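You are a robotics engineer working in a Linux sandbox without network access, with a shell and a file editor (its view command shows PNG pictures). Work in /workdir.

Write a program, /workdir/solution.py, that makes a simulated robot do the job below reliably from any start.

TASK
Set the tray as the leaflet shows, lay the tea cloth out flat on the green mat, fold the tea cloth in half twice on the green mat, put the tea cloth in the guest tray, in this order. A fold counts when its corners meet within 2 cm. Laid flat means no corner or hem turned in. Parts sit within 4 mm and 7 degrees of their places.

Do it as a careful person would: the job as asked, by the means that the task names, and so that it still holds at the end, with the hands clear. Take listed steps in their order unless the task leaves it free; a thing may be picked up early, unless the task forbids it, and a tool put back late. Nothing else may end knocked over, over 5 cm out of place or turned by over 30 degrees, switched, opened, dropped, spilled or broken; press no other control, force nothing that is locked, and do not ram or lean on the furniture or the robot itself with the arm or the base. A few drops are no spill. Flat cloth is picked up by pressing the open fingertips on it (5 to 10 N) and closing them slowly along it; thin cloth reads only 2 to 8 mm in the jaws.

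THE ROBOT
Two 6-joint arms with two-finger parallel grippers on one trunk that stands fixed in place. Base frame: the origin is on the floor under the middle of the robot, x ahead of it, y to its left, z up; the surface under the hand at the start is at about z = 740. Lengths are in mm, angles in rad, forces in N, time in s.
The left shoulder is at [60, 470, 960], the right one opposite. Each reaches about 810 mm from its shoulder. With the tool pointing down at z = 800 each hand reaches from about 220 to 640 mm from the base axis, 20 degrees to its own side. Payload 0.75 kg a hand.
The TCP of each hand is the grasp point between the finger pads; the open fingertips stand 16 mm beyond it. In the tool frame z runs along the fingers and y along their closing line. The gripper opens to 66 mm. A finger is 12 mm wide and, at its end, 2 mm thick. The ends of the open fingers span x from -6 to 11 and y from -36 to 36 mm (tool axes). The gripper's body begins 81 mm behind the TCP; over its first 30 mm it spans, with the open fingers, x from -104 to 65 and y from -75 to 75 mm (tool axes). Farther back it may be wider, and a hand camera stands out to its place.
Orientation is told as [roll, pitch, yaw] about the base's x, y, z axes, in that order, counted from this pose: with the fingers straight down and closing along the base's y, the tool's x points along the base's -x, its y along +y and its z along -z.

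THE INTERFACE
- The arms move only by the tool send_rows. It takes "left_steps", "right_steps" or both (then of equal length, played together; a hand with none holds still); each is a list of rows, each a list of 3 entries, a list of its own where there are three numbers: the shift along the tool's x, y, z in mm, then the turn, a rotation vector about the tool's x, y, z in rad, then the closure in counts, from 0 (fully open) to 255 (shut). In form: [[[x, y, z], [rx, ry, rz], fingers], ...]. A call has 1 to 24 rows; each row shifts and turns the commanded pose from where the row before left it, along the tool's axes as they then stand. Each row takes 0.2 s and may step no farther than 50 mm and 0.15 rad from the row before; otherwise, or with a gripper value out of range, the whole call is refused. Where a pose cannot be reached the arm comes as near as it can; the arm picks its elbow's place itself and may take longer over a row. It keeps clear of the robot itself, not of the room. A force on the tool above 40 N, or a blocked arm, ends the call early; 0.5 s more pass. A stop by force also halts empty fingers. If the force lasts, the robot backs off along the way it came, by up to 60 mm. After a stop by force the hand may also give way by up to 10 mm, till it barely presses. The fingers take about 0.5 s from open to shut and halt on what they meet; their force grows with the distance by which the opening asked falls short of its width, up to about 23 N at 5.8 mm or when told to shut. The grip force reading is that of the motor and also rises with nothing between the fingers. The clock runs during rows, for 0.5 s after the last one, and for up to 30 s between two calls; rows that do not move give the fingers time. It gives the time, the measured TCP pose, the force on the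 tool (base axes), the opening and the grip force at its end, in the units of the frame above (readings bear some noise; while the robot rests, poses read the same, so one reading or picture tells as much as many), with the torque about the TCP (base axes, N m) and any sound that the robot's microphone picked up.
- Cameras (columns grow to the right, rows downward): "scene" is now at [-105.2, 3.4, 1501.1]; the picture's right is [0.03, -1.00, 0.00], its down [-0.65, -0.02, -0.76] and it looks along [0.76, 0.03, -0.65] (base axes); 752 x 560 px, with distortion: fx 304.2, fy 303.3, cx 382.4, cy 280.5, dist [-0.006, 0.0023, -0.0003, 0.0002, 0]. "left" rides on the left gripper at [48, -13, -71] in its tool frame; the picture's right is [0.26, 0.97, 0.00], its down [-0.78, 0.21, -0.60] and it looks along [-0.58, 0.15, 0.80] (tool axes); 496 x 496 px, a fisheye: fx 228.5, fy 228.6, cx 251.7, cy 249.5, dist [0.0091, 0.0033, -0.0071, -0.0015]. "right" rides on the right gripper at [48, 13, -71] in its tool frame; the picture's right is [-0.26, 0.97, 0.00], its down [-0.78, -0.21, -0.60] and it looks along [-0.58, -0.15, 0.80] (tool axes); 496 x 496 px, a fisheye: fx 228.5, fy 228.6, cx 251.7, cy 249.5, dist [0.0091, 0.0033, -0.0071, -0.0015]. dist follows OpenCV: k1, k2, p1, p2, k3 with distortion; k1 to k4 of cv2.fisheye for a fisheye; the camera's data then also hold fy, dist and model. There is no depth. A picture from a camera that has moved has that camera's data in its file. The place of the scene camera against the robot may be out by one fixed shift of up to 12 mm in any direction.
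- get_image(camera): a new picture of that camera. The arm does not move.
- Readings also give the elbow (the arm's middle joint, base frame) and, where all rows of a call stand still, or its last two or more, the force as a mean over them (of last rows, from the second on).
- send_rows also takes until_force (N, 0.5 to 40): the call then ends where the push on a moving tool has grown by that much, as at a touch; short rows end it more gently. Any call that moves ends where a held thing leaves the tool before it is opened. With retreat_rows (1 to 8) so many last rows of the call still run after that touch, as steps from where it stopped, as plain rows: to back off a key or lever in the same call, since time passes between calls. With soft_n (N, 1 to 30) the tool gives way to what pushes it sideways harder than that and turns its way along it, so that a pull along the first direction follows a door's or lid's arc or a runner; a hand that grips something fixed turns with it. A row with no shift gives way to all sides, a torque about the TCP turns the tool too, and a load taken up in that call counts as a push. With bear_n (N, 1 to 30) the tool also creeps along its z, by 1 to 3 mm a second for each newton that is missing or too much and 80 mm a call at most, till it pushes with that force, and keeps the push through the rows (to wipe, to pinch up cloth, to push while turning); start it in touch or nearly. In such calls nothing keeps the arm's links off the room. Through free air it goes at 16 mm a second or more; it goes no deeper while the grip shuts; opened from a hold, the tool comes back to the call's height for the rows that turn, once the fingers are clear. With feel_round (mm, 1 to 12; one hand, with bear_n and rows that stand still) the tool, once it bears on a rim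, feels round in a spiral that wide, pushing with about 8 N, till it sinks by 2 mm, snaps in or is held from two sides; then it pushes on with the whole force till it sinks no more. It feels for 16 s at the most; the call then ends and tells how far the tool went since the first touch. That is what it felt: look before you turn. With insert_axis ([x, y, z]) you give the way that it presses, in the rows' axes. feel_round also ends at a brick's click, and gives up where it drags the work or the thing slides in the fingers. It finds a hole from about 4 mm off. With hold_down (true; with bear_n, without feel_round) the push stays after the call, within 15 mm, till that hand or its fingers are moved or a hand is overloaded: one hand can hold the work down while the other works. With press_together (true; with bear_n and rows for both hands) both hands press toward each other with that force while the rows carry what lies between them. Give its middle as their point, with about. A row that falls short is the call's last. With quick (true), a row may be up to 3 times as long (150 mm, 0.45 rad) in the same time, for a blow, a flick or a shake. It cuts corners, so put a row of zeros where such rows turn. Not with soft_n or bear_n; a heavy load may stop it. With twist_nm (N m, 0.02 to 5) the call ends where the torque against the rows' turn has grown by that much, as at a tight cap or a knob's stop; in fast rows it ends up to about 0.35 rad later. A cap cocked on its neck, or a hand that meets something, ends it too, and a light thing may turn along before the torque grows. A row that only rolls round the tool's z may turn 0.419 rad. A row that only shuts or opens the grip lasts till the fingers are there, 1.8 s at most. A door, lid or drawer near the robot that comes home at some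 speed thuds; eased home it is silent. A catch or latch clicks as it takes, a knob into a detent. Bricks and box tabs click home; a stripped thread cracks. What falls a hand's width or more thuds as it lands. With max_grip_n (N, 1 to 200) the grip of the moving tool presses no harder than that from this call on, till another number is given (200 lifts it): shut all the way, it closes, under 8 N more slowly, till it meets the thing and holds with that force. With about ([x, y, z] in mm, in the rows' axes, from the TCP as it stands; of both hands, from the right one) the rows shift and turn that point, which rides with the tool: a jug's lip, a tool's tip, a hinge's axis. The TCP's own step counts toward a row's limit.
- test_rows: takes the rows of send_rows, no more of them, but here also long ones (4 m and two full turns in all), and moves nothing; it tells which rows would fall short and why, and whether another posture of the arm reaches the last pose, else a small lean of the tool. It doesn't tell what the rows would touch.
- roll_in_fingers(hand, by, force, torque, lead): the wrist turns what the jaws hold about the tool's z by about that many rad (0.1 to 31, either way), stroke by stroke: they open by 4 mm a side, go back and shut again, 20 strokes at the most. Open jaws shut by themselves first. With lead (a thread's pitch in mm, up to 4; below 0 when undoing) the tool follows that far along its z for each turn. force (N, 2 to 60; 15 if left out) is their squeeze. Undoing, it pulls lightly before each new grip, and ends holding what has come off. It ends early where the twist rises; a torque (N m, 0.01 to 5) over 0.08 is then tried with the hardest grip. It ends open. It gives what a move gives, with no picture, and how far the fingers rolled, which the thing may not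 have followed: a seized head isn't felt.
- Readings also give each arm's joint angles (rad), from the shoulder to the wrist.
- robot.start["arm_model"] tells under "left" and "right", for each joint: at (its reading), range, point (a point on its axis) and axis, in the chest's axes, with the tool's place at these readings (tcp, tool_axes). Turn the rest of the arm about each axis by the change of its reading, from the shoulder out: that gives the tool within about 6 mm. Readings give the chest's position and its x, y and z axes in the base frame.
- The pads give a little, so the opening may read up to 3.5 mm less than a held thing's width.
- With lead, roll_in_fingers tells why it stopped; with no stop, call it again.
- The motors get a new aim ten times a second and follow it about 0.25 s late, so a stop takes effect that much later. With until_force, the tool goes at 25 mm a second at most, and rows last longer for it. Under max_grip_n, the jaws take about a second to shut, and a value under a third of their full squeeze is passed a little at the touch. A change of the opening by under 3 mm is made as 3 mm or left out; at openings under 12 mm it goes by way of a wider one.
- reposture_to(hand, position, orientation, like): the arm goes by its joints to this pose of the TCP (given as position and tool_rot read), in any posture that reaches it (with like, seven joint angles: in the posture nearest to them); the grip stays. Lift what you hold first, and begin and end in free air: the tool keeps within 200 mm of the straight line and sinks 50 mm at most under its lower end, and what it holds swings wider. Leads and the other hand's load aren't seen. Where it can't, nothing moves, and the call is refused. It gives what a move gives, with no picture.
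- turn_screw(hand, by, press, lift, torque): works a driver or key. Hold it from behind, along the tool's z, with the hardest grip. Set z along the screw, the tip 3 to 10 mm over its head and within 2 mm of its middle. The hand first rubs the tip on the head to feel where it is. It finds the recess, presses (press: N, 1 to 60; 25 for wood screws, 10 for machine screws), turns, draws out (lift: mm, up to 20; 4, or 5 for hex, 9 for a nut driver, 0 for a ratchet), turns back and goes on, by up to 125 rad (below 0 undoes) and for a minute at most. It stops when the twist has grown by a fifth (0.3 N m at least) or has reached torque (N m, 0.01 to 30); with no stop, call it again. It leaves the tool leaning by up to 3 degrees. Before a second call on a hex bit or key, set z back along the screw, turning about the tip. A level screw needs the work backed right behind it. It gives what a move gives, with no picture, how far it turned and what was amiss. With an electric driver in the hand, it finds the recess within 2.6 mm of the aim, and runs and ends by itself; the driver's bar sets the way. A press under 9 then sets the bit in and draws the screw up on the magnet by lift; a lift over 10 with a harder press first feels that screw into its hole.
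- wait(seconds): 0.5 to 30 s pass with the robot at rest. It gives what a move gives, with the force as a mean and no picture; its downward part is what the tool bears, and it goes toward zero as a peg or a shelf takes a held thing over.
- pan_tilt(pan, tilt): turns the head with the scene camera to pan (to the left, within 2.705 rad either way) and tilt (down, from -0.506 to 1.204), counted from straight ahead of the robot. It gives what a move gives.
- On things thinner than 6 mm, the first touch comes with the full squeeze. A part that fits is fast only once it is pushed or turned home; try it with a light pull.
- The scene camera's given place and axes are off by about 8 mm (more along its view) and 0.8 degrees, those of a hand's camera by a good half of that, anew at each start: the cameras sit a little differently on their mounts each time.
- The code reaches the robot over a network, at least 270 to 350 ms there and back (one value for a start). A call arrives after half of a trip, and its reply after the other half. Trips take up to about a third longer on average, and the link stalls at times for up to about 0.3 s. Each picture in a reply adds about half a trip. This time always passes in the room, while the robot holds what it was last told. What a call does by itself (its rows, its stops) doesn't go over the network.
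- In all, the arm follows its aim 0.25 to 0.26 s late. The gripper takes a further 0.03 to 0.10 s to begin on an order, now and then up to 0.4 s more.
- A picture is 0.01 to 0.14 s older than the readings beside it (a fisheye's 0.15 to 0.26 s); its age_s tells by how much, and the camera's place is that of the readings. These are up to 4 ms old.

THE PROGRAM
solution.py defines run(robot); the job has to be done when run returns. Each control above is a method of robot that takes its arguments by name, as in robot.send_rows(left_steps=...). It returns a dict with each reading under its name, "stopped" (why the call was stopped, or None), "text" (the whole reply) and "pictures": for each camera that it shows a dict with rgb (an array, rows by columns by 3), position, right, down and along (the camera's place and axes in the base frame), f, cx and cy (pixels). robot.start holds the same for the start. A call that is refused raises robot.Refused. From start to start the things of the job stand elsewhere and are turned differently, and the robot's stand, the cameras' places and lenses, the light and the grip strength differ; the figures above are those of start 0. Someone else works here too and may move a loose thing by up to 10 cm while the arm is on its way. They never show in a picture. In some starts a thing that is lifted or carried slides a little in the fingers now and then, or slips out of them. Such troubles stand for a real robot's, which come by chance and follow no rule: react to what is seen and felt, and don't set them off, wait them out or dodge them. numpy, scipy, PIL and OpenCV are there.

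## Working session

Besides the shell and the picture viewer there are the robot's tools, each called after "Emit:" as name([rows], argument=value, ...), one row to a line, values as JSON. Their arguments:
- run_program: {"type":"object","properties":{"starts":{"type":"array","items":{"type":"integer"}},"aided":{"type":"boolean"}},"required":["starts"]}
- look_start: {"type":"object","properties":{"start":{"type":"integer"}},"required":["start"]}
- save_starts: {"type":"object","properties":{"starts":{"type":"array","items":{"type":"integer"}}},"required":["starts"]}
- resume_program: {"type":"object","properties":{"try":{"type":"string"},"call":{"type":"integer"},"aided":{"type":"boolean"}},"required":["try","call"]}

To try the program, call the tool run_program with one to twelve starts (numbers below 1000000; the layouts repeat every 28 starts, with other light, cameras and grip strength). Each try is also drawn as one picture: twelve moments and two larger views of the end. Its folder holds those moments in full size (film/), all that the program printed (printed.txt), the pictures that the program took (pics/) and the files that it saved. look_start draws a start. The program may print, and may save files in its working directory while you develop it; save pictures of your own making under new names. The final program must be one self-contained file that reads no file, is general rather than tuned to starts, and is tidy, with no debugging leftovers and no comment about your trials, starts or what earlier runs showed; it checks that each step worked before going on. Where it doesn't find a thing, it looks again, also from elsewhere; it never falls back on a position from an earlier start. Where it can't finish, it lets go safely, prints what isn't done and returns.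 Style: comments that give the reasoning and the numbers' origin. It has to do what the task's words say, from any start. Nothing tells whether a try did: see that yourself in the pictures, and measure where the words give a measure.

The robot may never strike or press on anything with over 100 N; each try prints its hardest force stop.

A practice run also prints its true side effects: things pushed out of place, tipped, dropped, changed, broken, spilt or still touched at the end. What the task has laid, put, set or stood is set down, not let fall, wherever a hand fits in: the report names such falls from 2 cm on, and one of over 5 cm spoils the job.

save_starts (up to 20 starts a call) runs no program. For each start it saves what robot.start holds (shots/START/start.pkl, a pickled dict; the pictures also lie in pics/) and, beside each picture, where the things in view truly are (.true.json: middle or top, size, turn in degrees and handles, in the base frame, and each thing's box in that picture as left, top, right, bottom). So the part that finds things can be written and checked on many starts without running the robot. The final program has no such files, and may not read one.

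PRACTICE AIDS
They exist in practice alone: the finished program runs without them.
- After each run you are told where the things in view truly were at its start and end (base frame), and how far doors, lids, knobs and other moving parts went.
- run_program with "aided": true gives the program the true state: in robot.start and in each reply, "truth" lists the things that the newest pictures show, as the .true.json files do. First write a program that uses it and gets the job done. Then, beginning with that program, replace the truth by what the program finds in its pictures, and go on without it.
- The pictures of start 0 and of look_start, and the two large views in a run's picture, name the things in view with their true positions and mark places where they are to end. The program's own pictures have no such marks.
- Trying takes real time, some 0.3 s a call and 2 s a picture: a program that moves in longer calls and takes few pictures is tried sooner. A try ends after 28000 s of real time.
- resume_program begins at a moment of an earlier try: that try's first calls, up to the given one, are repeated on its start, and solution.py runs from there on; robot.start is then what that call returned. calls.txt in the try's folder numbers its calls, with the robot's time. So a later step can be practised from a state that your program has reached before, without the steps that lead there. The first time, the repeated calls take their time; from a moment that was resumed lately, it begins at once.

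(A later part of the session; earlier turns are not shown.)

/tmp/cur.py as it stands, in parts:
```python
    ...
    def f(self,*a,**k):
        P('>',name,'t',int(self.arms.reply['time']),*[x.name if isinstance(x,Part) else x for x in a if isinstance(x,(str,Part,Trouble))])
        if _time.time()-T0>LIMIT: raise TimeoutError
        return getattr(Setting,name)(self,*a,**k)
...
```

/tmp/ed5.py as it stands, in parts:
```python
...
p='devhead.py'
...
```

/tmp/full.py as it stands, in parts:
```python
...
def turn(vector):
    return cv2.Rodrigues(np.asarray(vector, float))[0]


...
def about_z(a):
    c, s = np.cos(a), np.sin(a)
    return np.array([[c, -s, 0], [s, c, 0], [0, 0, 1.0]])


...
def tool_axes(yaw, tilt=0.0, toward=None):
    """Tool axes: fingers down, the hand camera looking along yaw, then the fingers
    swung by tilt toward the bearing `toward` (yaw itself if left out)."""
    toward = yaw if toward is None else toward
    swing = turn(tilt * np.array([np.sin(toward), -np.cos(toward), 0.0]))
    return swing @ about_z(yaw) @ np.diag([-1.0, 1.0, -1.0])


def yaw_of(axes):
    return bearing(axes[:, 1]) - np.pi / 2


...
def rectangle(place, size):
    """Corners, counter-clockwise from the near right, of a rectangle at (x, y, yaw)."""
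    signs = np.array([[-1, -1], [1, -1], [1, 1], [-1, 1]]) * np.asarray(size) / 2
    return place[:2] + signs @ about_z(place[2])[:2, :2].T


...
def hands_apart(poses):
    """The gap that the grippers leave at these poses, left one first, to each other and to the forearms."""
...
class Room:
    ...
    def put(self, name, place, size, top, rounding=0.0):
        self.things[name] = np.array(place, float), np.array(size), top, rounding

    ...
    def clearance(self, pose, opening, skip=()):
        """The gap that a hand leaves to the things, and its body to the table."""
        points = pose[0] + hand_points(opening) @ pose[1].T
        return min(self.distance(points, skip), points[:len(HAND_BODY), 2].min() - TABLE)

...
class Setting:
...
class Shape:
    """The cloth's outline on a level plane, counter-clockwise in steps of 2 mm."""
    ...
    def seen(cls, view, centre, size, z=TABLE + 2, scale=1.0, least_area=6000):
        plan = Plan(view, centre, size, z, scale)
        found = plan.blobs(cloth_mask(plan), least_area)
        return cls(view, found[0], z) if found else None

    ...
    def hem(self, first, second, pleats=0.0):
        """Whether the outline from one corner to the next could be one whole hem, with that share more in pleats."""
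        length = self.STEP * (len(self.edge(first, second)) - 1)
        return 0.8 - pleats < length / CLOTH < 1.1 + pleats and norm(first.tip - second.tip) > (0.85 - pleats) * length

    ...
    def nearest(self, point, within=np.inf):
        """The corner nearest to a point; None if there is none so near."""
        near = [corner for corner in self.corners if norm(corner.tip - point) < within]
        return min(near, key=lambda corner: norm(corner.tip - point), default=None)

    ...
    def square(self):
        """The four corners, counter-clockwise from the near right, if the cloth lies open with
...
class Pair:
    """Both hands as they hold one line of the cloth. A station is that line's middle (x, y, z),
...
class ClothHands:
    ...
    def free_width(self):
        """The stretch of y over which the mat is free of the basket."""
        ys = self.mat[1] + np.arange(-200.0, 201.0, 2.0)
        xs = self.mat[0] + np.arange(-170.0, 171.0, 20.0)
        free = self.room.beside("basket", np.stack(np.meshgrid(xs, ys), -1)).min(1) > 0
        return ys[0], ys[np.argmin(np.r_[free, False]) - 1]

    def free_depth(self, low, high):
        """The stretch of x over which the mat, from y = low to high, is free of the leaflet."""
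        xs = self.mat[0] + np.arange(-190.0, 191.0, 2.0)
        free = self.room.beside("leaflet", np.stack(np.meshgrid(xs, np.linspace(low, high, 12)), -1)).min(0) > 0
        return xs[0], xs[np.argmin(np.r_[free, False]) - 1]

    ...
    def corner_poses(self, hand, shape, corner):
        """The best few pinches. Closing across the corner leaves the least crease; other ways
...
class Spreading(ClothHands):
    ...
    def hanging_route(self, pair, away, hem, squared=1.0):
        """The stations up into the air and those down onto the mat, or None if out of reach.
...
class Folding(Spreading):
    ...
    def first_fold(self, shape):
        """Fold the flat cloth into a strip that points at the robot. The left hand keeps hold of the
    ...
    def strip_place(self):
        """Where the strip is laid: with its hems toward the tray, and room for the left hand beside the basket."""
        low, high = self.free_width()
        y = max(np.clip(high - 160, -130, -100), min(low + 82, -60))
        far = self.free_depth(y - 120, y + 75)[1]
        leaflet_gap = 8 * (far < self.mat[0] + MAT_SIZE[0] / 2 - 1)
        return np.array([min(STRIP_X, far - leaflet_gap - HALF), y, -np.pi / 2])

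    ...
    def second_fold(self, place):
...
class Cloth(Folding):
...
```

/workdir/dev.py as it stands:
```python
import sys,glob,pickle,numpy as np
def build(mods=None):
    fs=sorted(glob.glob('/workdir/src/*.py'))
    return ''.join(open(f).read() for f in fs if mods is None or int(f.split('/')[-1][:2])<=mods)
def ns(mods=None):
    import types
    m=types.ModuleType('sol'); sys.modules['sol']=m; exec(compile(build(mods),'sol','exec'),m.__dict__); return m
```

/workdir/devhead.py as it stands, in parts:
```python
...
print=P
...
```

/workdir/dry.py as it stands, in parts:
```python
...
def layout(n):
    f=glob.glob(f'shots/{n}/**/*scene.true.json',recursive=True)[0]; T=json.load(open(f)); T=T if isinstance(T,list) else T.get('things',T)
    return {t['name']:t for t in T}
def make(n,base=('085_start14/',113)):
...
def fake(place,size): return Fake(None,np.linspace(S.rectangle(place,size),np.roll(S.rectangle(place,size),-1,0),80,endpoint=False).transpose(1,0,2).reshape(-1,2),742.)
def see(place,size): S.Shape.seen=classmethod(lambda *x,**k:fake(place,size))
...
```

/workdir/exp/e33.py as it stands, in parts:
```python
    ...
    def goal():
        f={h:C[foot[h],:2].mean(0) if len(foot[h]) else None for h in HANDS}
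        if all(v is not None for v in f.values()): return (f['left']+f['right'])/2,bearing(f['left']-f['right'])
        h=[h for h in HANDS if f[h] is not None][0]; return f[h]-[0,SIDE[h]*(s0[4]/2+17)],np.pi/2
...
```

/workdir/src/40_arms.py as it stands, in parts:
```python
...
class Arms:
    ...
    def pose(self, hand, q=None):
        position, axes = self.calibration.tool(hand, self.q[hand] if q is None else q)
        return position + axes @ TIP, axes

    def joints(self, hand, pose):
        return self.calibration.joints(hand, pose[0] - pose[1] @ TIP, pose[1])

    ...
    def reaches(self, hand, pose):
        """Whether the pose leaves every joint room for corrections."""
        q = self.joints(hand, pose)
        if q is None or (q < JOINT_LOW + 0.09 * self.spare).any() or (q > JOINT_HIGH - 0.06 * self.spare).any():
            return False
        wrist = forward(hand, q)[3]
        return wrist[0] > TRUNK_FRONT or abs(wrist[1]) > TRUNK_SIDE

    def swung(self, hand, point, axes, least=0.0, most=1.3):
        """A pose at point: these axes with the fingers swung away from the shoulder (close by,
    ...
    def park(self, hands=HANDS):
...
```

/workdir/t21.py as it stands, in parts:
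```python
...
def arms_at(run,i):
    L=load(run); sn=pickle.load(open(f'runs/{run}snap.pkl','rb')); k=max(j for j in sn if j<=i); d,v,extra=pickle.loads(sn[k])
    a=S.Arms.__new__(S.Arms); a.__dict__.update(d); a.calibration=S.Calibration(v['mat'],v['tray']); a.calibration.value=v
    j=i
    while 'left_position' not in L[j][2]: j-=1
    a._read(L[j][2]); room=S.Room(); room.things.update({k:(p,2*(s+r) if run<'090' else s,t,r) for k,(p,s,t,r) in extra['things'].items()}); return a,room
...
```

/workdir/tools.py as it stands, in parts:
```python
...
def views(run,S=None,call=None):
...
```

View /workdir/v/a.png

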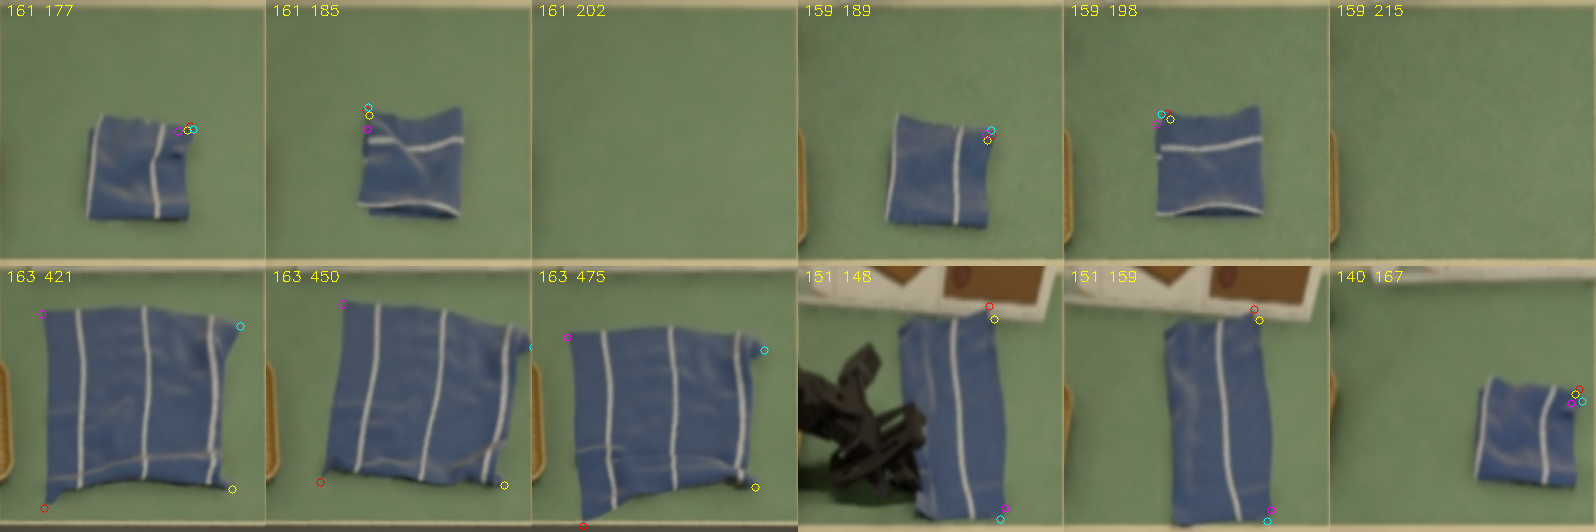

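```bash
cd /workdir; cat > t75.py <<'E'
import re,glob,numpy as np,sys
np.set_printoptions(precision=0,suppress=True,linewidth=220)
def arr(s): return np.array([float(x) for x in re.findall(r'-?\d+\.?\d*',s)])
for d in sorted(sum((glob.glob(f'runs/{r}_*') for r in sys.argv[1:]),[])):
    try: L=open(d+'/out.txt').read().splitlines()
    except Exception: continue
    st={}
    for l in L:
        l=re.sub(r'^\[\d+\] ','',l)
        if l.startswith('aim off'): st={'aim':arr(l),'py':{}}
        if l.startswith('press') and 'laid' not in st and 'py' in st:
            for h,y in re.findall(r"'([lr])', 'x \S+ y (\S+)",l): st['py'][h]=float(y)
        if l.startswith("{'left'"): st['longer']=[round(float(x),1) for x in re.findall(r'\((\S+?)\)',l)]
        for k in('laid','shut','down'):
            if l.startswith(k+' tips'): a=arr(l); st[k]=(a[:6].reshape(2,3),a[8:20].reshape(4,3))
        if l.startswith('spike seen'): st['spike']=arr(l)
        if l.startswith('foot goal'): st['foot']=arr(l)
        if l.startswith('SURVEY second_fold') and 'down' in st:
            C=arr(l[l.index('[['):])[:12].reshape(4,3)
            T,S=st['shut']; near=np.argsort(S[:,0])[:2]; far=np.argsort(S[:,0])[2:]; sp=st['spike']; seen=sp[:3]; tr=sp[3:9].reshape(2,3)
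            Td,D=st['down']; f=st['foot']; Cl=st['laid'][1]; nt=near[np.argsort(Cl[near,2])]; 
            print(d[5:],'aim',st['aim'],st['py'],st.get('longer'),'laid near',Cl[nt[1]]-Cl[nt[0]],'| true-seen x',tr[:,0],'hand-seen',T[1]-seen,'depth',T[1,0]-S[near,0],'| foot true-seen %.0f'%(f[7:19].reshape(4,3)[far,0].mean()-f[3]-np.sin(f[6]+np.pi/2)*75),'hand-foot %.0f'%(Td[1,0]-f[3]-np.sin(f[6]+np.pi/2)*51),'hand-true %.0f'%(Td[1,0]-D[far,0].mean()),'=> %.0f'%(C[near,0].mean()-C[far,0].mean()),'y %.0f'%(C[near,1].mean()-C[far,1].mean()))
            st={}
E
python3 t75.py 112 113; cat > t76.py <<'E'
from dry import *
import traceback
for n,foot in((11,598),(23,610),(2,625)):
  for dz in(744,757):
    J=make(n); a=J.arms; J.room.put('leaflet',(foot+90,J.mat[1],0),(180,432),1010.); low,high=J.free_width(); goal=J.strip_place()
    a.closure=dict.fromkeys(S.HANDS,0); a.park()
    import dry; dry.f=None; dry.tray=1
    try:
        flat=np.r_[goal[0],(low+high)/2,0]; see(flat,(300,300)); J.see_tips=lambda v,e,w:e; J.first_fold(fake(flat,(300,300)))
        ss=J.see_spike
        def sp(place,near,axes):
            r=ss(place,near,axes); return np.r_[goal[0]-154,goal[1]-52,dz] if dz>750 else np.r_[goal[0]-147,goal[1]-68,dz]
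        J.see_spike=sp; see(goal+[0,6,0],(138,300)); J.see_foot=lambda g:g+[12,0,0]; J.second_fold(goal); print(n,goal,dz,'ok')
    except S.Trouble as t: print(n,goal,dz,t,[f.name+':%d'%f.lineno for f in traceback.extract_tb(t.__traceback__)[2:]],[a.pose(h)[0].round() for h in S.HANDS])
E
python3 t76.py | grep -v "left': np"
```

```text
112_start112 aim [-1.  1.] {'l': 1.3, 'r': -4.8} [3.7, -6.8] laid near [-2.  5.  8.] | true-seen x [1. 2.] hand-seen [22. 12. 14.] depth [22. 20.] | foot true-seen -1 hand-foot -29 hand-true -31 => -18 y -10
112_start115 aim [ 0. -2.] {'l': 0.4, 'r': 1.4} [1.7, -8.3] laid near [  2. -13.   2.] | true-seen x [-6. -5.] hand-seen [24. 17. 16.] depth [32. 27.] | foot true-seen -3 hand-foot -26 hand-true -17 => 4 y -8
112_start119 aim [ 0. -1.] {'l': 0.6, 'r': -3.7} [5.2, -7.3] laid near [3. 2. 4.] | true-seen x [1. 4.] hand-seen [24. 14. 16.] depth [26. 21.] | foot true-seen -3 hand-foot -30 hand-true -22 => -3 y -12
112_start127 aim [-1. -2.] {'l': 0.5, 'r': -1.2} [-2.4, -8.6] laid near [-2. -3.  0.] | true-seen x [-2.  5.] hand-seen [28.  6. 15.] depth [24. 24.] | foot true-seen -4 hand-foot -32 hand-true -32 => -10 y -12
112_start130 aim [-0. -0.] {'l': -1.4, 'r': -3.3} [4.6, -5.0] laid near [1. 5. 0.] | true-seen x [-3.  1.] hand-seen [23. 12. 16.] depth [25. 20.] | foot true-seen -3 hand-foot -28 hand-true -27 => 6 y -0
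112_start133 aim [10. -1.] {'l': -0.2, 'r': -1.6} [5.3, -0.6] laid near [-14. -27.   3.] | true-seen x [-0. 23.] hand-seen [25.  9. 14.] depth [16.  0.] | foot true-seen -6 hand-foot -27 hand-true -16 => 3 y 0
112_start136 aim [ 0. -0.] {'l': 0.7, 'r': -2.7} [-8.2, -2.4] laid near [14. -8.  3.] | true-seen x [-2. 11.] hand-seen [26. 15. 16.] depth [29. 13.] | foot true-seen -7 hand-foot -28 hand-true -24 => -0 y -12
112_start137 aim [-8. -8.] {'l': 0.8, 'r': -1.3} [6.0, 1.4] laid near [24. 22.  3.] | true-seen x [-4. 19.] hand-seen [24. 11. 14.] depth [28.  3.] | foot true-seen -3 hand-foot -27 hand-true -23 => -19 y -16
113_start140 aim [-1. -0.] {'l': 1.6, 'r': -0.8} [5.6, -11.2] laid near [7. 6. 1.] | true-seen x [ 3. 10.] hand-seen [24. 12. 17.] depth [19. 12.] | foot true-seen -6 hand-foot -29 hand-true -28 => -22 y 2
113_start142 aim [-1. -2.] {'l': 2.6, 'r': -1.5} [-1.3, -5.8] laid near [4. 5. 1.] | true-seen x [-1.  4.] hand-seen [22. 12. 13.] depth [25. 18.] | foot true-seen -8 hand-foot -29 hand-true -22 => -4 y -2
113_start145 aim [-1. -1.] {'l': -0.0, 'r': -1.5} [3.1, -12.3] laid near [6. 0. 4.] | true-seen x [3. 8.] hand-seen [25. 12. 16.] depth [25. 15.] | foot true-seen -6 hand-foot -30 hand-true -27 => -8 y 10
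113_start147 aim [1. 3.] {'l': 0.2, 'r': -0.2} [5.9, 1.4] laid near [1. 9. 2.] | true-seen x [-9. -6.] hand-seen [23. 14. 14.] depth [34. 28.] | foot true-seen -1 hand-foot -29 hand-true -20 => 10 y 4
113_start149 aim [-1. -1.] {'l': 0.3, 'r': -1.2} [0.7, -8.1] laid near [6. 6. 5.] | true-seen x [2. 9.] hand-seen [23. 12. 14.] depth [16. 11.] | foot true-seen -6 hand-foot -28 hand-true -18 => -8 y 2
113_start153 aim [-1.  1.] {'l': 0.7, 'r': -1.8} [1.3, 7.0] laid near [-7.  8.  2.] | true-seen x [-6. -2.] hand-seen [23. 13. 16.] depth [31. 24.] | foot true-seen -7 hand-foot -28 hand-true -25 => -2 y 0
113_start155 aim [0. 0.] {'l': -1.1, 'r': 0.4} [0.3, -3.6] laid near [6. 4. 5.] | true-seen x [-4.  4.] hand-seen [22. 12. 14.] depth [27. 20.] | foot true-seen -5 hand-foot -27 hand-true -22 => 3 y 0
113_start159 aim [ 0. -1.] {'l': -0.2, 'r': -2.1} [3.4, -3.7] laid near [3. 7. 3.] | true-seen x [-1.  4.] hand-seen [24. 11. 16.] depth [26. 19.] | foot true-seen 1 hand-foot -26 hand-true -24 => 6 y 2
113_start161 aim [2. 0.] {'l': 1.7, 'r': -2.6} [2.8, -2.6] laid near [ 3. 10.  4.] | true-seen x [1. 6.] hand-seen [23. 14. 16.] depth [23. 15.] | foot true-seen -2 hand-foot -28 hand-true -30 => -6 y 5
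113_start165 aim [ 1. -1.] {'l': 1.7, 'r': 0.0} [-0.6, -6.8] laid near [5. 7. 4.] | true-seen x [0. 6.] hand-seen [23. 10. 14.] depth [27. 18.] | foot true-seen -8 hand-foot -30 hand-true -19 => 15 y 8
11 [ 439.   -100.     -1.57] 744 ok
11 [ 439.   -100.     -1.57] 757 ok
23 [ 455.   -130.     -1.57] 744 there is no room to pinch the fold line ['pinch_fold_line:2277', 'fold_line:2256'] [array([291., 641., 983.]), array([ 291., -640.,  989.])]
23 [ 455.   -130.     -1.57] 757 there is no room to pinch the fold line ['pinch_fold_line:2277', 'fold_line:2256'] [array([291., 641., 983.]), array([ 291., -640.,  989.])]
2 [455.   -60.    -1.57] 744 ok
2 [455.   -60.    -1.57] 757 ok
```

```bash
cd /workdir; grep -n "def arms_at" -A16 t21.py; cat src/50_room.py | sed -n 1,126p
```

```text
4:def arms_at(run,i):
5-    L=load(run); sn=pickle.load(open(f'runs/{run}snap.pkl','rb')); k=max(j for j in sn if j<=i); d,v,extra=pickle.loads(sn[k])
6-    a=S.Arms.__new__(S.Arms); a.__dict__.update(d); a.calibration=S.Calibration(v['mat'],v['tray']); a.calibration.value=v
7-    j=i
8-    while 'left_position' not in L[j][2]: j-=1
9-    a._read(L[j][2]); room=S.Room(); room.things.update({k:(p,2*(s+r) if run<'090' else s,t,r) for k,(p,s,t,r) in extra['things'].items()}); return a,room
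10-if __name__=='__main__':
11-  for run,i,away in (('084_start18/',89,True),('084_start18/',173,True),('084_start21/',86,True)):
12-    a,room=arms_at(run,i); J=S.Cloth(a,room); pair=S.Pair(a,room,{h:a.pose(h) for h in S.HANDS},upright=True)
13-    print(run,i,pair.start,[round(S.yaw_of(pair.axes[h]),2) for h in S.HANDS],J.mat)
14-    orig=pair.paths
15-    def paths(st,leans=0.0):
16-        for k,(x,y,z,angle,span) in enumerate(st):
17-            swing=S.about_z(angle-pair.start[3])
18-            poses=[a.swung(h,S.at([x,y]+S.SIDE[h]*span/2*S.heading(angle),z),swing@pair.axes[h]) for h in S.HANDS]
19-            if not all(poses): print('  unreachable',k,st[k],[bool(p) for p in poses]); return None
20-            g=S.hands_apart(poses); c=min(room.clearance(p,0.) for p in poses)


# --------------------------------------------------------------- obstacles

BASKET_SIZE = np.array([184.0, 204.0])
BASKET_ROUNDING = 25.0
BASKET_TOP = TABLE + 30.0
BASKET_FLOOR = TABLE + 5.0
LEAFLET_TOP = TABLE + 270.0
LEANS_BACK = {"leaflet": 0.45}      # mm per mm of height; the scene camera shows 0.57
SPARE = {"basket": 6.0}     # known from the scene camera alone, and light enough to be swept away


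# The gripper as boxes in its tool frame, from its silhouettes: the fingers' rails, the block
# on its stalk, the camera, the motor with the wrist.
HAND_BOXES = np.array([[[-38, -77, -112], [30, 77, -64]], [[-116, -30, -138], [-30, 30, -94]],
                       [[28, -28, -112], [66, 28, -55]], [[-42, -42, -235], [46, 42, -110]]]) - TIP
HAND_BODY = np.concatenate([np.stack(np.meshgrid(*(np.linspace(a, b, 2 + int((b - a) / 24)) for a, b in box.T)), -1)
                           .reshape(-1, 3) for box in HAND_BOXES])
FOREARM_RADIUS = 60.0       # as near as the robot lets the other hand come


def hand_points(opening):
    """Points all over a hand in its tool axes, counted from the fingertips' middle. A finger
    widens from 12 x 2 mm at its end to about 44 x 42 mm at the body."""
    fingers = [[x - TIP[0], s * (opening / 2 + y), -back] for back in (0, 8, 16, 26, 38, 52, 68, 84)
               for x in (max(-1.5 - 0.38 * back, -22), 3.5, min(8.5 + 0.2 * back, 22))
               for y in (0, 2 + back / 2) for s in (-1, 1)]
    return np.concatenate([HAND_BODY, fingers])


def hands_apart(poses):
    """The gap that the grippers leave at these poses, left one first, to each other and to the forearms."""
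    if norm(poses[0][0] - poses[1][0]) > 450:
        return 100.0
    gaps = []
    for hand, (other, other_axes), (position, axes) in zip(HANDS, poses, poses[::-1]):
        points = position + hand_points(50.0) @ axes.T
        within = ((points - other) @ other_axes)[:, None]
        beyond = np.maximum(HAND_BOXES[:, 0] - within, within - HAND_BOXES[:, 1])
        gaps.append((norm(np.maximum(beyond, 0)) + np.minimum(beyond.max(-1), 0)).min())
        q = inverse(hand, other - other_axes @ TIP, other_axes)
        if q is not None:
            elbow, wrist = forward(hand, q)[2:]
            shares = np.clip((points - wrist) @ (elbow - wrist) / FOREARM ** 2, 0.1, 1)
            gaps.append(norm(points - wrist - shares[:, None] * (elbow - wrist)).min() - FOREARM_RADIUS)
    return min(*gaps, 100.0)


def beyond_box(points, size, rounding):
    """How far points lie outside a rectangle with rounded corners whose middle is the origin."""
    beyond = abs(points) - size / 2 + rounding
    return norm(np.maximum(beyond, 0)) + np.minimum(beyond.max(-1), 0) - rounding


class Room:
    """What stands on the table, each thing as an upright box with rounded corners."""

    def __init__(self):
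        self.things = {}
        self.put("deck", (-130, 0, 0), (600, 1600), 845.0)     # the robot's own, as the hand cameras show it

    def put(self, name, place, size, top, rounding=0.0):
        self.things[name] = np.array(place, float), np.array(size), top, rounding

    def beside(self, name, points):
        """How far points lie outside a thing, seen from above."""
        if name not in self.things:
            return np.full(np.shape(points)[:-1], np.inf)
        place, size, _, rounding = self.things[name]
        return beyond_box(local(place, points), size, rounding)

    def distance(self, points, skip=()):
        """The least gap between any of the points and any thing."""
        gaps = [np.inf]
        for name, (place, _, top, _) in self.things.items():
            if name not in skip:
                upright = points[..., :2] - LEANS_BACK.get(name, 0) * (points[..., 2:] - TABLE) * heading(place[2])
                gaps.append(np.maximum(self.beside(name, upright) - SPARE.get(name, 0), points[..., 2] - top).min())
        return min(gaps)

    def clearance(self, pose, opening, skip=()):
        """The gap that a hand leaves to the things, and its body to the table."""
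        points = pose[0] + hand_points(opening) @ pose[1].T
        return min(self.distance(points, skip), points[:len(HAND_BODY), 2].min() - TABLE)

    def lift(self, points, skip=()):
        """How far points have to rise to pass 10 mm over all that lies within 12 mm of them."""
        return max(np.where(self.beside(name, points) < 12 + SPARE.get(name, 0), thing[2] + 10 - points[:, 2], 0).max()
                   for name, thing in self.things.items() if name not in skip)

    def find_basket(self, scene, tray):
        """Where a box of its size takes in most bamboo and least table. Cloth counts for nothing:
        it may hide the rim, and what it leaves in doubt stays as it was last seen."""
        plan = Plan(scene, (480, 150), (560, 1000), BASKET_TOP - 6, 2.0)    # its near wall shows as well
        elsewhere = (abs(local(tray, plan.grid)) < TRAY_SIZE / 2 + 30).all(-1) | (self.beside("leaflet", plan.grid) < 0)
        for table in plan.blobs(opened(is_table(plan.image), 5), 20000)[:1]:
            # The floor has bamboo's colour, too.
            elsewhere |= (plan.grid[..., 1] > table[:, 1].max()) | (plan.grid[..., 0] < table[:, 0].min())
        bamboo = opened(is_bamboo(plan.image) & ~elsewhere, 2)
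        votes = np.float32(bamboo) - (is_table(plan.image) | is_mat(plan.image) | elsewhere)
        patch = plan.scale * np.moveaxis(np.mgrid[-68:69, -68:69], 0, -1)
        fits = []
        for yaw in np.arange(0, np.pi, np.pi / 90):
            box = beyond_box(local(np.r_[0, 0, yaw], patch), BASKET_SIZE, BASKET_ROUNDING) < 0
            scores = cv2.filter2D(votes, -1, np.float32(box), borderType=cv2.BORDER_CONSTANT)
            if "basket" in self.things:
                last = self.things["basket"][0]
                scores -= np.minimum(8 * norm(plan.grid - last[:2]) + 600 * abs(wrap(yaw - last[2], np.pi)), 300)
            fits.append((scores.max(), np.r_[plan.grid.reshape(-1, 2)[scores.argmax()], yaw]))
        score, place = max(fits, key=lambda fit: fit[0])
        if score > 300:
            self.put("basket", place, BASKET_SIZE, BASKET_TOP, BASKET_ROUNDING)

    def find_leaflet(self, scene, mat):
        """The leaflet leans back from its foot, which is the near border of the big pale patch."""
        plan = Plan(scene, mat[:2] + [290, 0], (320, 900), TABLE, 2.0)
        for outline in plan.blobs(opened(is_pale(plan.image), 3), 15000)[:1]:
            ys = np.unique(outline[:, 1])
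            xs = np.array([outline[outline[:, 1] == y, 0].min() for y in ys])
            half = len(ys) // 2
            slope = np.median((xs[half:2 * half] - xs[:half]) / (ys[half:2 * half] - ys[:half]))
            foot = np.median(xs - slope * ys)
            ends = np.percentile(ys[abs(xs - slope * ys - foot) < 12], [0, 100])
            place = np.array([foot + slope * ends.mean(), ends.mean(), -np.arctan(slope)])
            self.put("leaflet", np.r_[world(place, [90, 0]), place[2]], (180, np.ptp(ends) + 10), LEAFLET_TOP)
```

```bash
cd /workdir; cat > t77.py <<'E'
from t21 import *
import sys
run='113_start163/'
for i in (421,450,475):
    a,room=arms_at(run,i); V,c,_=views(run); J=S.Cloth(S.Setting(a,room)); sh=S.Shape.seen(V[i],J.mat[:2],(560,1300))
    print(i,J.free_width(),J.free_depth(*J.free_width()),{k:(np.round(v[0],1).tolist(),np.round(v[1]).tolist()) for k,v in room.things.items() if k in('basket','leaflet','tray')})
    cs=sh.square() or [sh.nearest(p,80) for p in S.rectangle(sh.place,sh.size)]
    for k,cn in enumerate(cs): print(' corner',k,cn.tip.round(),round(cn.angle,2),{h:[(round(S.yaw_of(p[1]),1),round(np.arccos(-p[1][2,2]),1)) for p in J.corner_poses(h,sh,cn)] for h in S.HANDS})
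    for f,s in ((2,3),(0,1)):
        for away in (True,False):
            cn=dict(zip(S.HANDS,(cs[f],cs[s]) if away else (cs[s],cs[f]))); L,R=(J.corner_poses(h,sh,cn[h]) for h in S.HANDS)
            print('  pair',f,s,away,sh.hem(cs[f],cs[s]),[(int(S.hands_apart([l,r])),bool(J.hanging_route(S.Pair(a,room,{'left':l,'right':r},upright=True),away,True))) for l in L for r in R])
E
python3 t77.py
```

```text
421 (np.float64(-368.06268986350284), np.float64(5.93731013649716)) (np.float64(226.85390490004568), np.float64(606.8539049000457)) {'tray': ([415.3, -498.5, 0.0], [300.0, 206.0]), 'leaflet': ([702.4, -228.7, 0.0], [180.0, 434.0]), 'basket': ([364.0, 114.0, 0.1], [184.0, 204.0])}
 corner 0 [ 282. -315.] 0.48 {'left': [], 'right': [(np.float64(0.9), np.float64(0.1)), (np.float64(-2.2), np.float64(0.0)), (np.float64(1.3), np.float64(0.3)), (np.float64(-1.8), np.float64(0.3)), (np.float64(0.5), np.float64(0.1))]}
 corner 1 [ 526. -330.] 1.35 {'left': [], 'right': [(np.float64(-4.3), np.float64(0.3)), (np.float64(-1.1), np.float64(0.3)), (np.float64(-3.9), np.float64(0.3)), (np.float64(-0.7), np.float64(0.3)), (np.float64(-4.7), np.float64(0.3))]}
 corner 2 [548. -33.] 1.5 {'left': [], 'right': [(np.float64(0.9), np.float64(0.3)), (np.float64(-1.9), np.float64(0.2)), (np.float64(1.3), np.float64(0.3)), (np.float64(0.5), np.float64(0.3)), (np.float64(-4.6), np.float64(0.4))]}
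 corner 3 [258. -43.] 0.7 {'left': [(np.float64(-0.4), np.float64(0.3)), (np.float64(-3.6), np.float64(0.1)), (np.float64(-0.0), np.float64(0.3)), (np.float64(-3.2), np.float64(0.2)), (np.float64(-0.8), np.float64(0.3))], 'right': [(np.float64(-0.4), np.float64(0.3)), (np.float64(-3.6), np.float64(0.3)), (np.float64(-0.0), np.float64(0.3)), (np.float64(-3.2), np.float64(0.3)), (np.float64(-0.8), np.float64(0.3))]}
  pair 2 3 True True []
  pair 2 3 False True [(60, False), (64, False), (69, False), (47, False), (78, False), (43, False), (49, False), (54, False), (29, False), (78, False), (60, False), (66, False), (71, False), (46, False), (83, False), (32, False), (38, False), (43, False), (16, False), (71, False), (60, False), (66, False), (71, False), (46, False), (89, False)]
  pair 0 1 True False []
  pair 0 1 False False []
450 (np.float64(-368.06268986350284), np.float64(5.93731013649716)) (np.float64(226.85390490004568), np.float64(606.8539049000457)) {'tray': ([415.3, -498.5, 0.0], [300.0, 206.0]), 'leaflet': ([702.1, -229.4, 0.0], [180.0, 434.0]), 'basket': ([364.0, 114.0, 0.1], [184.0, 204.0])}
 corner 0 [ 289. -326.] 0.65 {'left': [], 'right': [(np.float64(1.0), np.float64(0.2)), (np.float64(-2.1), np.float64(0.3)), (np.float64(1.4), np.float64(0.3)), (np.float64(-1.7), np.float64(0.3)), (np.float64(0.6), np.float64(0.1))]}
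 corner 1 [ 500. -369.] 1.22 {'left': [], 'right': [(np.float64(-4.7), np.float64(0.3)), (np.float64(-1.5), np.float64(0.3)), (np.float64(-4.3), np.float64(0.3)), (np.float64(-1.1), np.float64(0.3)), (np.float64(1.2), np.float64(0.3))]}
 corner 2 [564. -85.] 1.44 {'left': [], 'right': [(np.float64(0.7), np.float64(0.3)), (np.float64(-2.0), np.float64(0.1)), (np.float64(1.1), np.float64(0.3)), (np.float64(-2.8), np.float64(0.2)), (np.float64(0.3), np.float64(0.3))]}
 corner 3 [305. -58.] 1.29 {'left': [(np.float64(-0.7), np.float64(0.3)), (np.float64(-3.9), np.float64(0.2)), (np.float64(-0.3), np.float64(0.3)), (np.float64(-1.1), np.float64(0.3)), (np.float64(-1.5), np.float64(0.3))], 'right': [(np.float64(-0.7), np.float64(0.3)), (np.float64(-3.9), np.float64(0.3)), (np.float64(-0.3), np.float64(0.3)), (np.float64(-3.5), np.float64(0.3)), (np.float64(-1.1), np.float64(0.3))]}
  pair 2 3 True True []
  pair 2 3 False True [(39, False), (40, False), (41, False), (16, False), (25, False), (62, False), (61, False), (61, False), (34, False), (64, False), (37, False), (39, False), (46, False), (16, False), (26, False), (32, False), (35, False), (45, False), (13, False), (20, False), (27, False), (35, False), (35, False), (27, False), (28, False)]
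  pair 0 1 True False []
  pair 0 1 False False []
475 (np.float64(-368.06268986350284), np.float64(5.93731013649716)) (np.float64(226.85390490004568), np.float64(606.8539049000457)) {'tray': ([415.3, -498.5, 0.0], [300.0, 206.0]), 'leaflet': ([702.4, -229.4, 0.0], [180.0, 434.0]), 'basket': ([364.0, 114.0, 0.1], [184.0, 204.0])}
 corner 0 [ 289. -306.] 0.3 {'left': [], 'right': [(np.float64(1.0), np.float64(0.2)), (np.float64(-2.2), np.float64(0.1)), (np.float64(1.4), np.float64(0.3)), (np.float64(-1.8), np.float64(0.3)), (np.float64(0.6), np.float64(0.1))]}
 corner 1 [ 494. -317.] 1.06 {'left': [], 'right': [(np.float64(-4.5), np.float64(0.3)), (np.float64(-1.4), np.float64(0.3)), (np.float64(-4.1), np.float64(0.3)), (np.float64(-1.0), np.float64(0.3)), (np.float64(1.3), np.float64(0.3))]}
 corner 2 [516. -24.] 1.46 {'left': [], 'right': [(np.float64(0.9), np.float64(0.3)), (np.float64(-1.9), np.float64(0.2)), (np.float64(1.3), np.float64(0.3)), (np.float64(-2.7), np.float64(0.3)), (np.float64(0.5), np.float64(0.3))]}
 corner 3 [228. -44.] 1.2 {'left': [(np.float64(-0.6), np.float64(0.1)), (np.float64(-3.7), np.float64(0.1)), (np.float64(-0.2), np.float64(0.1)), (np.float64(-3.3), np.float64(0.2)), (np.float64(0.2), np.float64(0.2))], 'right': [(np.float64(-0.6), np.float64(0.1)), (np.float64(-3.7), np.float64(0.3)), (np.float64(-0.2), np.float64(0.1)), (np.float64(-3.3), np.float64(0.3)), (np.float64(-1.0), np.float64(0.2))]}
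  pair 2 3 True True []
  pair 2 3 False True [(41, False), (46, False), (43, False), (1, False), (30, False), (41, False), (39, False), (51, False), (28, False), (28, False), (31, False), (38, False), (38, False), (3, False), (32, False), (18, False), (18, False), (30, False), (5, False), (4, False), (40, False), (38, False), (38, False), (12, False), (27, False)]
  pair 0 1 True False []
  pair 0 1 False False []
```

```bash
cd /workdir; cat > t78.py <<'E'
from dry import *
a,room=arms_at('113_start163/',421); J=S.Cloth(S.Setting(a,room))
for xy in((525,-55),(500,-55),(480,-55)):
  for yaw in(0.8,0.4,0,-0.4,-0.8,-1.2,-1.55,-1.95):
    o=[]
    for tilt in(0,.2,.4,.5,.6,.7,.85):
        ax=S.tool_axes(yaw,tilt); p=np.r_[xy,740.]
        o.append('%d%d/%3d'%(a.reaches('left',(p,ax)),a.joints('left',(p+45*S.UP,ax)) is not None,room.clearance((p,ax),42.)))
    print(xy,yaw,*o)
for n in range(28):
    try: T=layout(n)
    except Exception: continue
    m=np.array(T['green mat']['top'][:2]); b=T.get('bamboo basket',{}); lf=T.get('guest tray leaflet',{})
    print(n,m,round(np.hypot(m[0]+110-60,m[1]+115-470)),b.get('centre',b.get('middle')),lf.get('centre',lf.get('middle')))
E
python3 t78.py
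```

```text
(525, -55) 0.8 00/ 36 00/ 43 00/ 41 00/ 32 00/ 23 00/ 14 00/  0
(525, -55) 0.4 00/ 12 00/ 36 00/ 33 00/ 27 00/ 21 00/ 14 00/  0
(525, -55) 0 00/ 14 00/ 38 00/ 29 00/ 25 00/ 21 00/ 14 00/  0
(525, -55) -0.4 00/ 12 00/ 27 00/ 12 00/  9 00/  7 01/ -1 01/ -4
(525, -55) -0.8 00/ 30 00/ 27 00/ 15 00/ 11 01/  8 01/ -1 01/ -8
(525, -55) -1.2 00/ 34 00/ 27 00/ 11 00/  7 00/  5 01/ -1 01/ -7
(525, -55) -1.55 00/ 41 00/ 32 00/ 29 00/ 27 00/ 21 00/ 14 00/  0
(525, -55) -1.95 00/ 39 00/ 30 00/ 20 00/ 15 00/ 10 00/  5 00/  0
(500, -55) 0.8 00/ 33 00/ 34 00/ 37 00/ 32 00/ 23 00/ 14 00/  0
(500, -55) 0.4 00/ 34 00/ 32 00/ 30 00/ 27 00/ 21 00/ 14 00/  0
(500, -55) 0 00/ 37 00/ 30 00/ 25 00/ 20 00/ 15 00/ 10 00/  0
(500, -55) -0.4 00/ 37 00/ 27 00/ 11 00/  4 01/  3 01/ -1 11/ -4
(500, -55) -0.8 00/ 41 00/ 27 00/ 11 01/  2 11/ -6 11/ -9 00/-17
(500, -55) -1.2 00/ 41 00/ 27 00/ 11 01/  2 01/ -6 11/-11 11/-17
(500, -55) -1.55 00/ 41 00/ 27 00/ 11 00/  3 00/  3 01/  3 01/  0
(500, -55) -1.95 00/ 37 00/ 30 00/ 25 00/ 20 00/ 15 00/ 10 00/  0
(480, -55) 0.8 00/ 22 00/ 25 00/ 30 00/ 32 00/ 23 00/ 14 00/  0
(480, -55) 0.4 00/ 26 00/ 26 00/ 27 00/ 27 00/ 21 00/ 14 00/  0
(480, -55) 0 00/ 24 00/ 20 00/ 17 00/ 17 00/ 15 00/ 10 00/  0
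(480, -55) -0.4 00/ 35 00/ 26 00/ 11 01/  3 01/  2 11/ -1 11/ -5
(480, -55) -0.8 00/ 41 00/ 27 01/ 11 01/  2 11/ -6 11/-15 00/-21
(480, -55) -1.2 00/ 41 00/ 27 00/ 11 01/  2 11/ -6 11/-15 11/-19
(480, -55) -1.55 00/ 41 00/ 27 00/ 11 00/  2 01/ -6 01/-15 01/-16
(480, -55) -1.95 00/ 33 00/ 24 00/ 17 00/ 13 00/ 10 00/  8 00/  0
0 [465.  30.] 609 [418.0, 321.0, 755.0] None
1 [465. -70.] 668 [386.0, 236.0, 755.0] None
2 [415.  80.] 540 [368.0, 294.0, 755.0] None
3 [465. -70.] 668 [369.0, 230.0, 755.0] None
4 [465. -70.] 668 [385.0, 255.0, 755.0] [794.0, -163.0, 873.0]
5 [465. -70.] 668 [374.0, 207.0, 755.0] None
6 [465.  30.] 609 [383.0, 272.0, 755.0] None
7 [515. -70.] 707 None None
8 [465. -70.] 668 [382.0, 160.0, 755.0] None
9 [465.  30.] 609 [378.0, 328.0, 755.0] None
10 [465.  30.] 609 [401.0, 279.0, 755.0] None
11 [465. -70.] 668 [394.0, 220.0, 755.0] [690.0, -36.0, 873.0]
12 [465. -70.] 668 [373.0, 202.0, 755.0] None
13 [465. -70.] 668 [379.0, 234.0, 755.0] None
14 [465. -70.] 668 [394.0, 307.0, 755.0] None
15 [ 415. -120.] 665 [348.0, 253.0, 755.0] None
16 [465.  30.] 609 [390.0, 286.0, 755.0] None
17 [465. -20.] 637 [387.0, 272.0, 755.0] None
18 [465.  30.] 609 [399.0, 380.0, 755.0] None
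19 [465. -70.] 668 [368.0, 185.0, 755.0] None
20 [465. -70.] 668 [394.0, 311.0, 755.0] None
21 [465. -70.] 668 [380.0, 235.0, 755.0] None
22 [465.  30.] 609 [363.0, 362.0, 755.0] None
23 [ 415. -170.] 701 [356.0, 79.0, 755.0] [696.0, -227.0, 873.0]
24 [465. -70.] 668 [383.0, 172.0, 755.0] None
25 [ 415. -120.] 665 [348.0, 158.0, 755.0] [768.0, -175.0, 873.0]
26 [465. -70.] 668 [367.0, 235.0, 755.0] None
27 [465. -70.] 668 [422.0, 222.0, 755.0] None
```

```bash
cd /workdir; cat > t79.py <<'E'
from t21 import *
np.set_printoptions(precision=2,suppress=True,linewidth=200)
for run,idx in (('113_start140/',(144,152,156)),('113_start161/',(154,162,166)),('113_start142/',(193,201,205)),('113_start155/',(136,144,148))):
  for i in idx:
    a,room=arms_at(run,i); p,R=a.pose('right'); print(run,i,p.round(),'z',R[:,2],'y',R[:,1],'x',R[:,0],'q',a.q['right'])
  o=[]
  for ang in(0.15,0.3,0.45,0.6,0.75):
    for name,Rn in(('yaw',S.about_z(ang)@R),('closing',S.turn(ang*R[:,1]*np.sign(R[2,1]))@R)):
        pose=a.swung('right',p,Rn); o.append((name,ang,None if pose is None else (pose[1][:,2].round(2).tolist(),pose[1][:,1].round(2).tolist(),int(room.clearance(pose,14.)))))
  for x in o: print('   ',x)
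E
python3 t79.py
```

```text
113_start140/ 144 [ 356. -146.  761.] z [ 0.63  0.16 -0.76] y [-0.25  0.97 -0.  ] x [-0.74 -0.19 -0.65] q [ 1.07  0.51  2.16 -1.71  0.45  2.48]
113_start140/ 152 [ 280. -121.  885.] z [ 0.05  0.05 -1.  ] y [-1.   -0.01 -0.05] x [ 0.01 -1.   -0.05] q [ 1.03  0.25  1.79 -0.03  0.98 -0.46]
113_start140/ 156 [ 440. -114.  752.] z [-0.47  0.22 -0.85] y [-0.88 -0.08  0.47] x [-0.03 -0.97 -0.23] q [ 0.59  1.1   0.84  0.45  1.47 -1.03]
    ('yaw', 0.15, ([-0.46, 0.18, -0.87], [-0.88, -0.23, 0.42], 29))
    ('closing', 0.15, ([-0.41, 0.13, -0.9], [-0.91, -0.11, 0.4], 39))
    ('yaw', 0.3, ([-0.44, 0.14, -0.89], [-0.85, -0.37, 0.36], 31))
    ('closing', 0.3, ([-0.36, 0.02, -0.93], [-0.93, -0.12, 0.36], 48))
    ('yaw', 0.45, ([-0.4, 0.1, -0.91], [-0.81, -0.5, 0.3], 39))
    ('closing', 0.45, ([-0.28, -0.07, -0.96], [-0.95, -0.14, 0.29], 57))
    ('yaw', 0.6, ([-0.38, 0.04, -0.93], [-0.74, -0.62, 0.27], 42))
    ('closing', 0.6, ([-0.21, -0.18, -0.96], [-0.96, -0.16, 0.24], 64))
    ('yaw', 0.75, ([-0.34, -0.01, -0.94], [-0.65, -0.72, 0.24], 50))
    ('closing', 0.75, ([-0.12, -0.27, -0.96], [-0.97, -0.17, 0.17], 66))
113_start161/ 154 [ 358. -159.  760.] z [ 0.63  0.17 -0.76] y [-0.25  0.97  0.01] x [-0.74 -0.19 -0.65] q [ 1.04  0.49  2.21 -1.81  0.47  2.4 ]
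113_start161/ 162 [ 279. -132.  887.] z [ 0.06  0.05 -1.  ] y [-1.   -0.01 -0.06] x [ 0.02 -1.   -0.05] q [ 1.02  0.22  1.84 -0.05  0.99 -0.62]
113_start161/ 166 [ 437. -127.  754.] z [-0.51  0.2  -0.84] y [-0.86 -0.05  0.51] x [-0.06 -0.98 -0.2 ] q [ 0.57  1.1   0.84  0.44  1.55 -1.16]
    ('yaw', 0.15, ([-0.49, 0.16, -0.86], [-0.87, -0.2, 0.46], 41))
    ('closing', 0.15, ([-0.45, 0.1, -0.89], [-0.89, -0.08, 0.44], 47))
    ('yaw', 0.3, ([-0.47, 0.11, -0.88], [-0.85, -0.34, 0.41], 46))
    ('closing', 0.3, ([-0.4, -0.01, -0.92], [-0.91, -0.1, 0.4], 55))
    ('yaw', 0.45, ([-0.45, 0.05, -0.89], [-0.8, -0.46, 0.38], 50))
    ('closing', 0.45, ([-0.32, -0.1, -0.94], [-0.94, -0.12, 0.33], 61))
    ('yaw', 0.6, ([-0.39, 0.0, -0.92], [-0.75, -0.59, 0.32], 56))
    ('closing', 0.6, ([-0.23, -0.19, -0.95], [-0.96, -0.14, 0.26], 64))
    ('yaw', 0.75, ([-0.37, -0.07, -0.93], [-0.66, -0.68, 0.32], 58))
    ('closing', 0.75, ([-0.16, -0.3, -0.94], [-0.97, -0.14, 0.21], 62))
113_start142/ 193 [ 344. -127.  767.] z [ 0.62  0.16 -0.76] y [-0.25  0.97 -0.  ] x [-0.74 -0.19 -0.65] q [ 1.12  0.51  2.13 -1.62  0.58  2.25]
113_start142/ 201 [280. -93. 886.] z [ 0.05  0.05 -1.  ] y [-1.   -0.01 -0.05] x [ 0.02 -1.   -0.05] q [ 1.07  0.33  1.68 -0.08  1.14 -0.55]
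113_start142/ 205 [440. -86. 751.] z [-0.43  0.29 -0.86] y [-0.9  -0.11  0.41] x [-0.03 -0.95 -0.31] q [ 0.61  1.1   0.83  0.44  1.51 -1.16]
    ('yaw', 0.15, ([-0.41, 0.28, -0.87], [-0.9, -0.26, 0.34], 15))
    ('closing', 0.15, ([-0.37, 0.2, -0.91], [-0.93, -0.13, 0.35], 17))
    ('yaw', 0.3, ([-0.4, 0.24, -0.88], [-0.87, -0.41, 0.28], 19))
    ('closing', 0.3, ([-0.32, 0.1, -0.94], [-0.94, -0.15, 0.3], 25))
    ('yaw', 0.45, ([-0.38, 0.21, -0.9], [-0.81, -0.54, 0.22], 22))
    ('closing', 0.45, ([-0.24, 0.01, -0.97], [-0.96, -0.16, 0.23], 35))
    ('yaw', 0.6, ([-0.37, 0.15, -0.92], [-0.74, -0.65, 0.19], 24))
    ('closing', 0.6, ([-0.15, -0.08, -0.99], [-0.97, -0.17, 0.16], 42))
    ('yaw', 0.75, ([-0.32, 0.12, -0.94], [-0.65, -0.75, 0.13], 26))
    ('closing', 0.75, ([-0.06, -0.16, -0.99], [-0.98, -0.18, 0.09], 45))
113_start155/ 136 [ 333. -167.  764.] z [ 0.63  0.15 -0.76] y [-0.24  0.97 -0.  ] x [-0.74 -0.19 -0.64] q [ 1.13  0.45  2.28 -1.79  0.5   2.46]
113_start155/ 144 [ 280. -132.  886.] z [ 0.05  0.06 -1.  ] y [-1.   -0.01 -0.05] x [ 0.02 -1.   -0.06] q [ 1.04  0.22  1.83 -0.09  0.99 -0.56]
113_start155/ 148 [ 434. -133.  751.] z [-0.52  0.19 -0.83] y [-0.85 -0.03  0.53] x [-0.07 -0.98 -0.17] q [ 0.59  1.1   0.86  0.38  1.56 -1.07]
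    ('yaw', 0.15, ([-0.51, 0.14, -0.85], [-0.86, -0.18, 0.48], 36))
    ('closing', 0.15, ([-0.47, 0.09, -0.88], [-0.88, -0.06, 0.47], 42))
    ('yaw', 0.3, ([-0.48, 0.09, -0.87], [-0.84, -0.32, 0.43], 42))
    ('closing', 0.3, ([-0.43, -0.02, -0.9], [-0.9, -0.08, 0.43], 50))
    ('yaw', 0.45, ([-0.46, 0.03, -0.89], [-0.8, -0.44, 0.4], 46))
    ('closing', 0.45, ([-0.35, -0.12, -0.93], [-0.93, -0.1, 0.36], 55))
    ('yaw', 0.6, ([-0.42, -0.04, -0.91], [-0.74, -0.56, 0.37], 50))
    ('closing', 0.6, ([-0.26, -0.21, -0.94], [-0.95, -0.12, 0.29], 57))
    ('yaw', 0.75, ([-0.37, -0.1, -0.92], [-0.67, -0.66, 0.34], 54))
    ('closing', 0.75, ([-0.17, -0.3, -0.94], [-0.97, -0.14, 0.22], 59))
```

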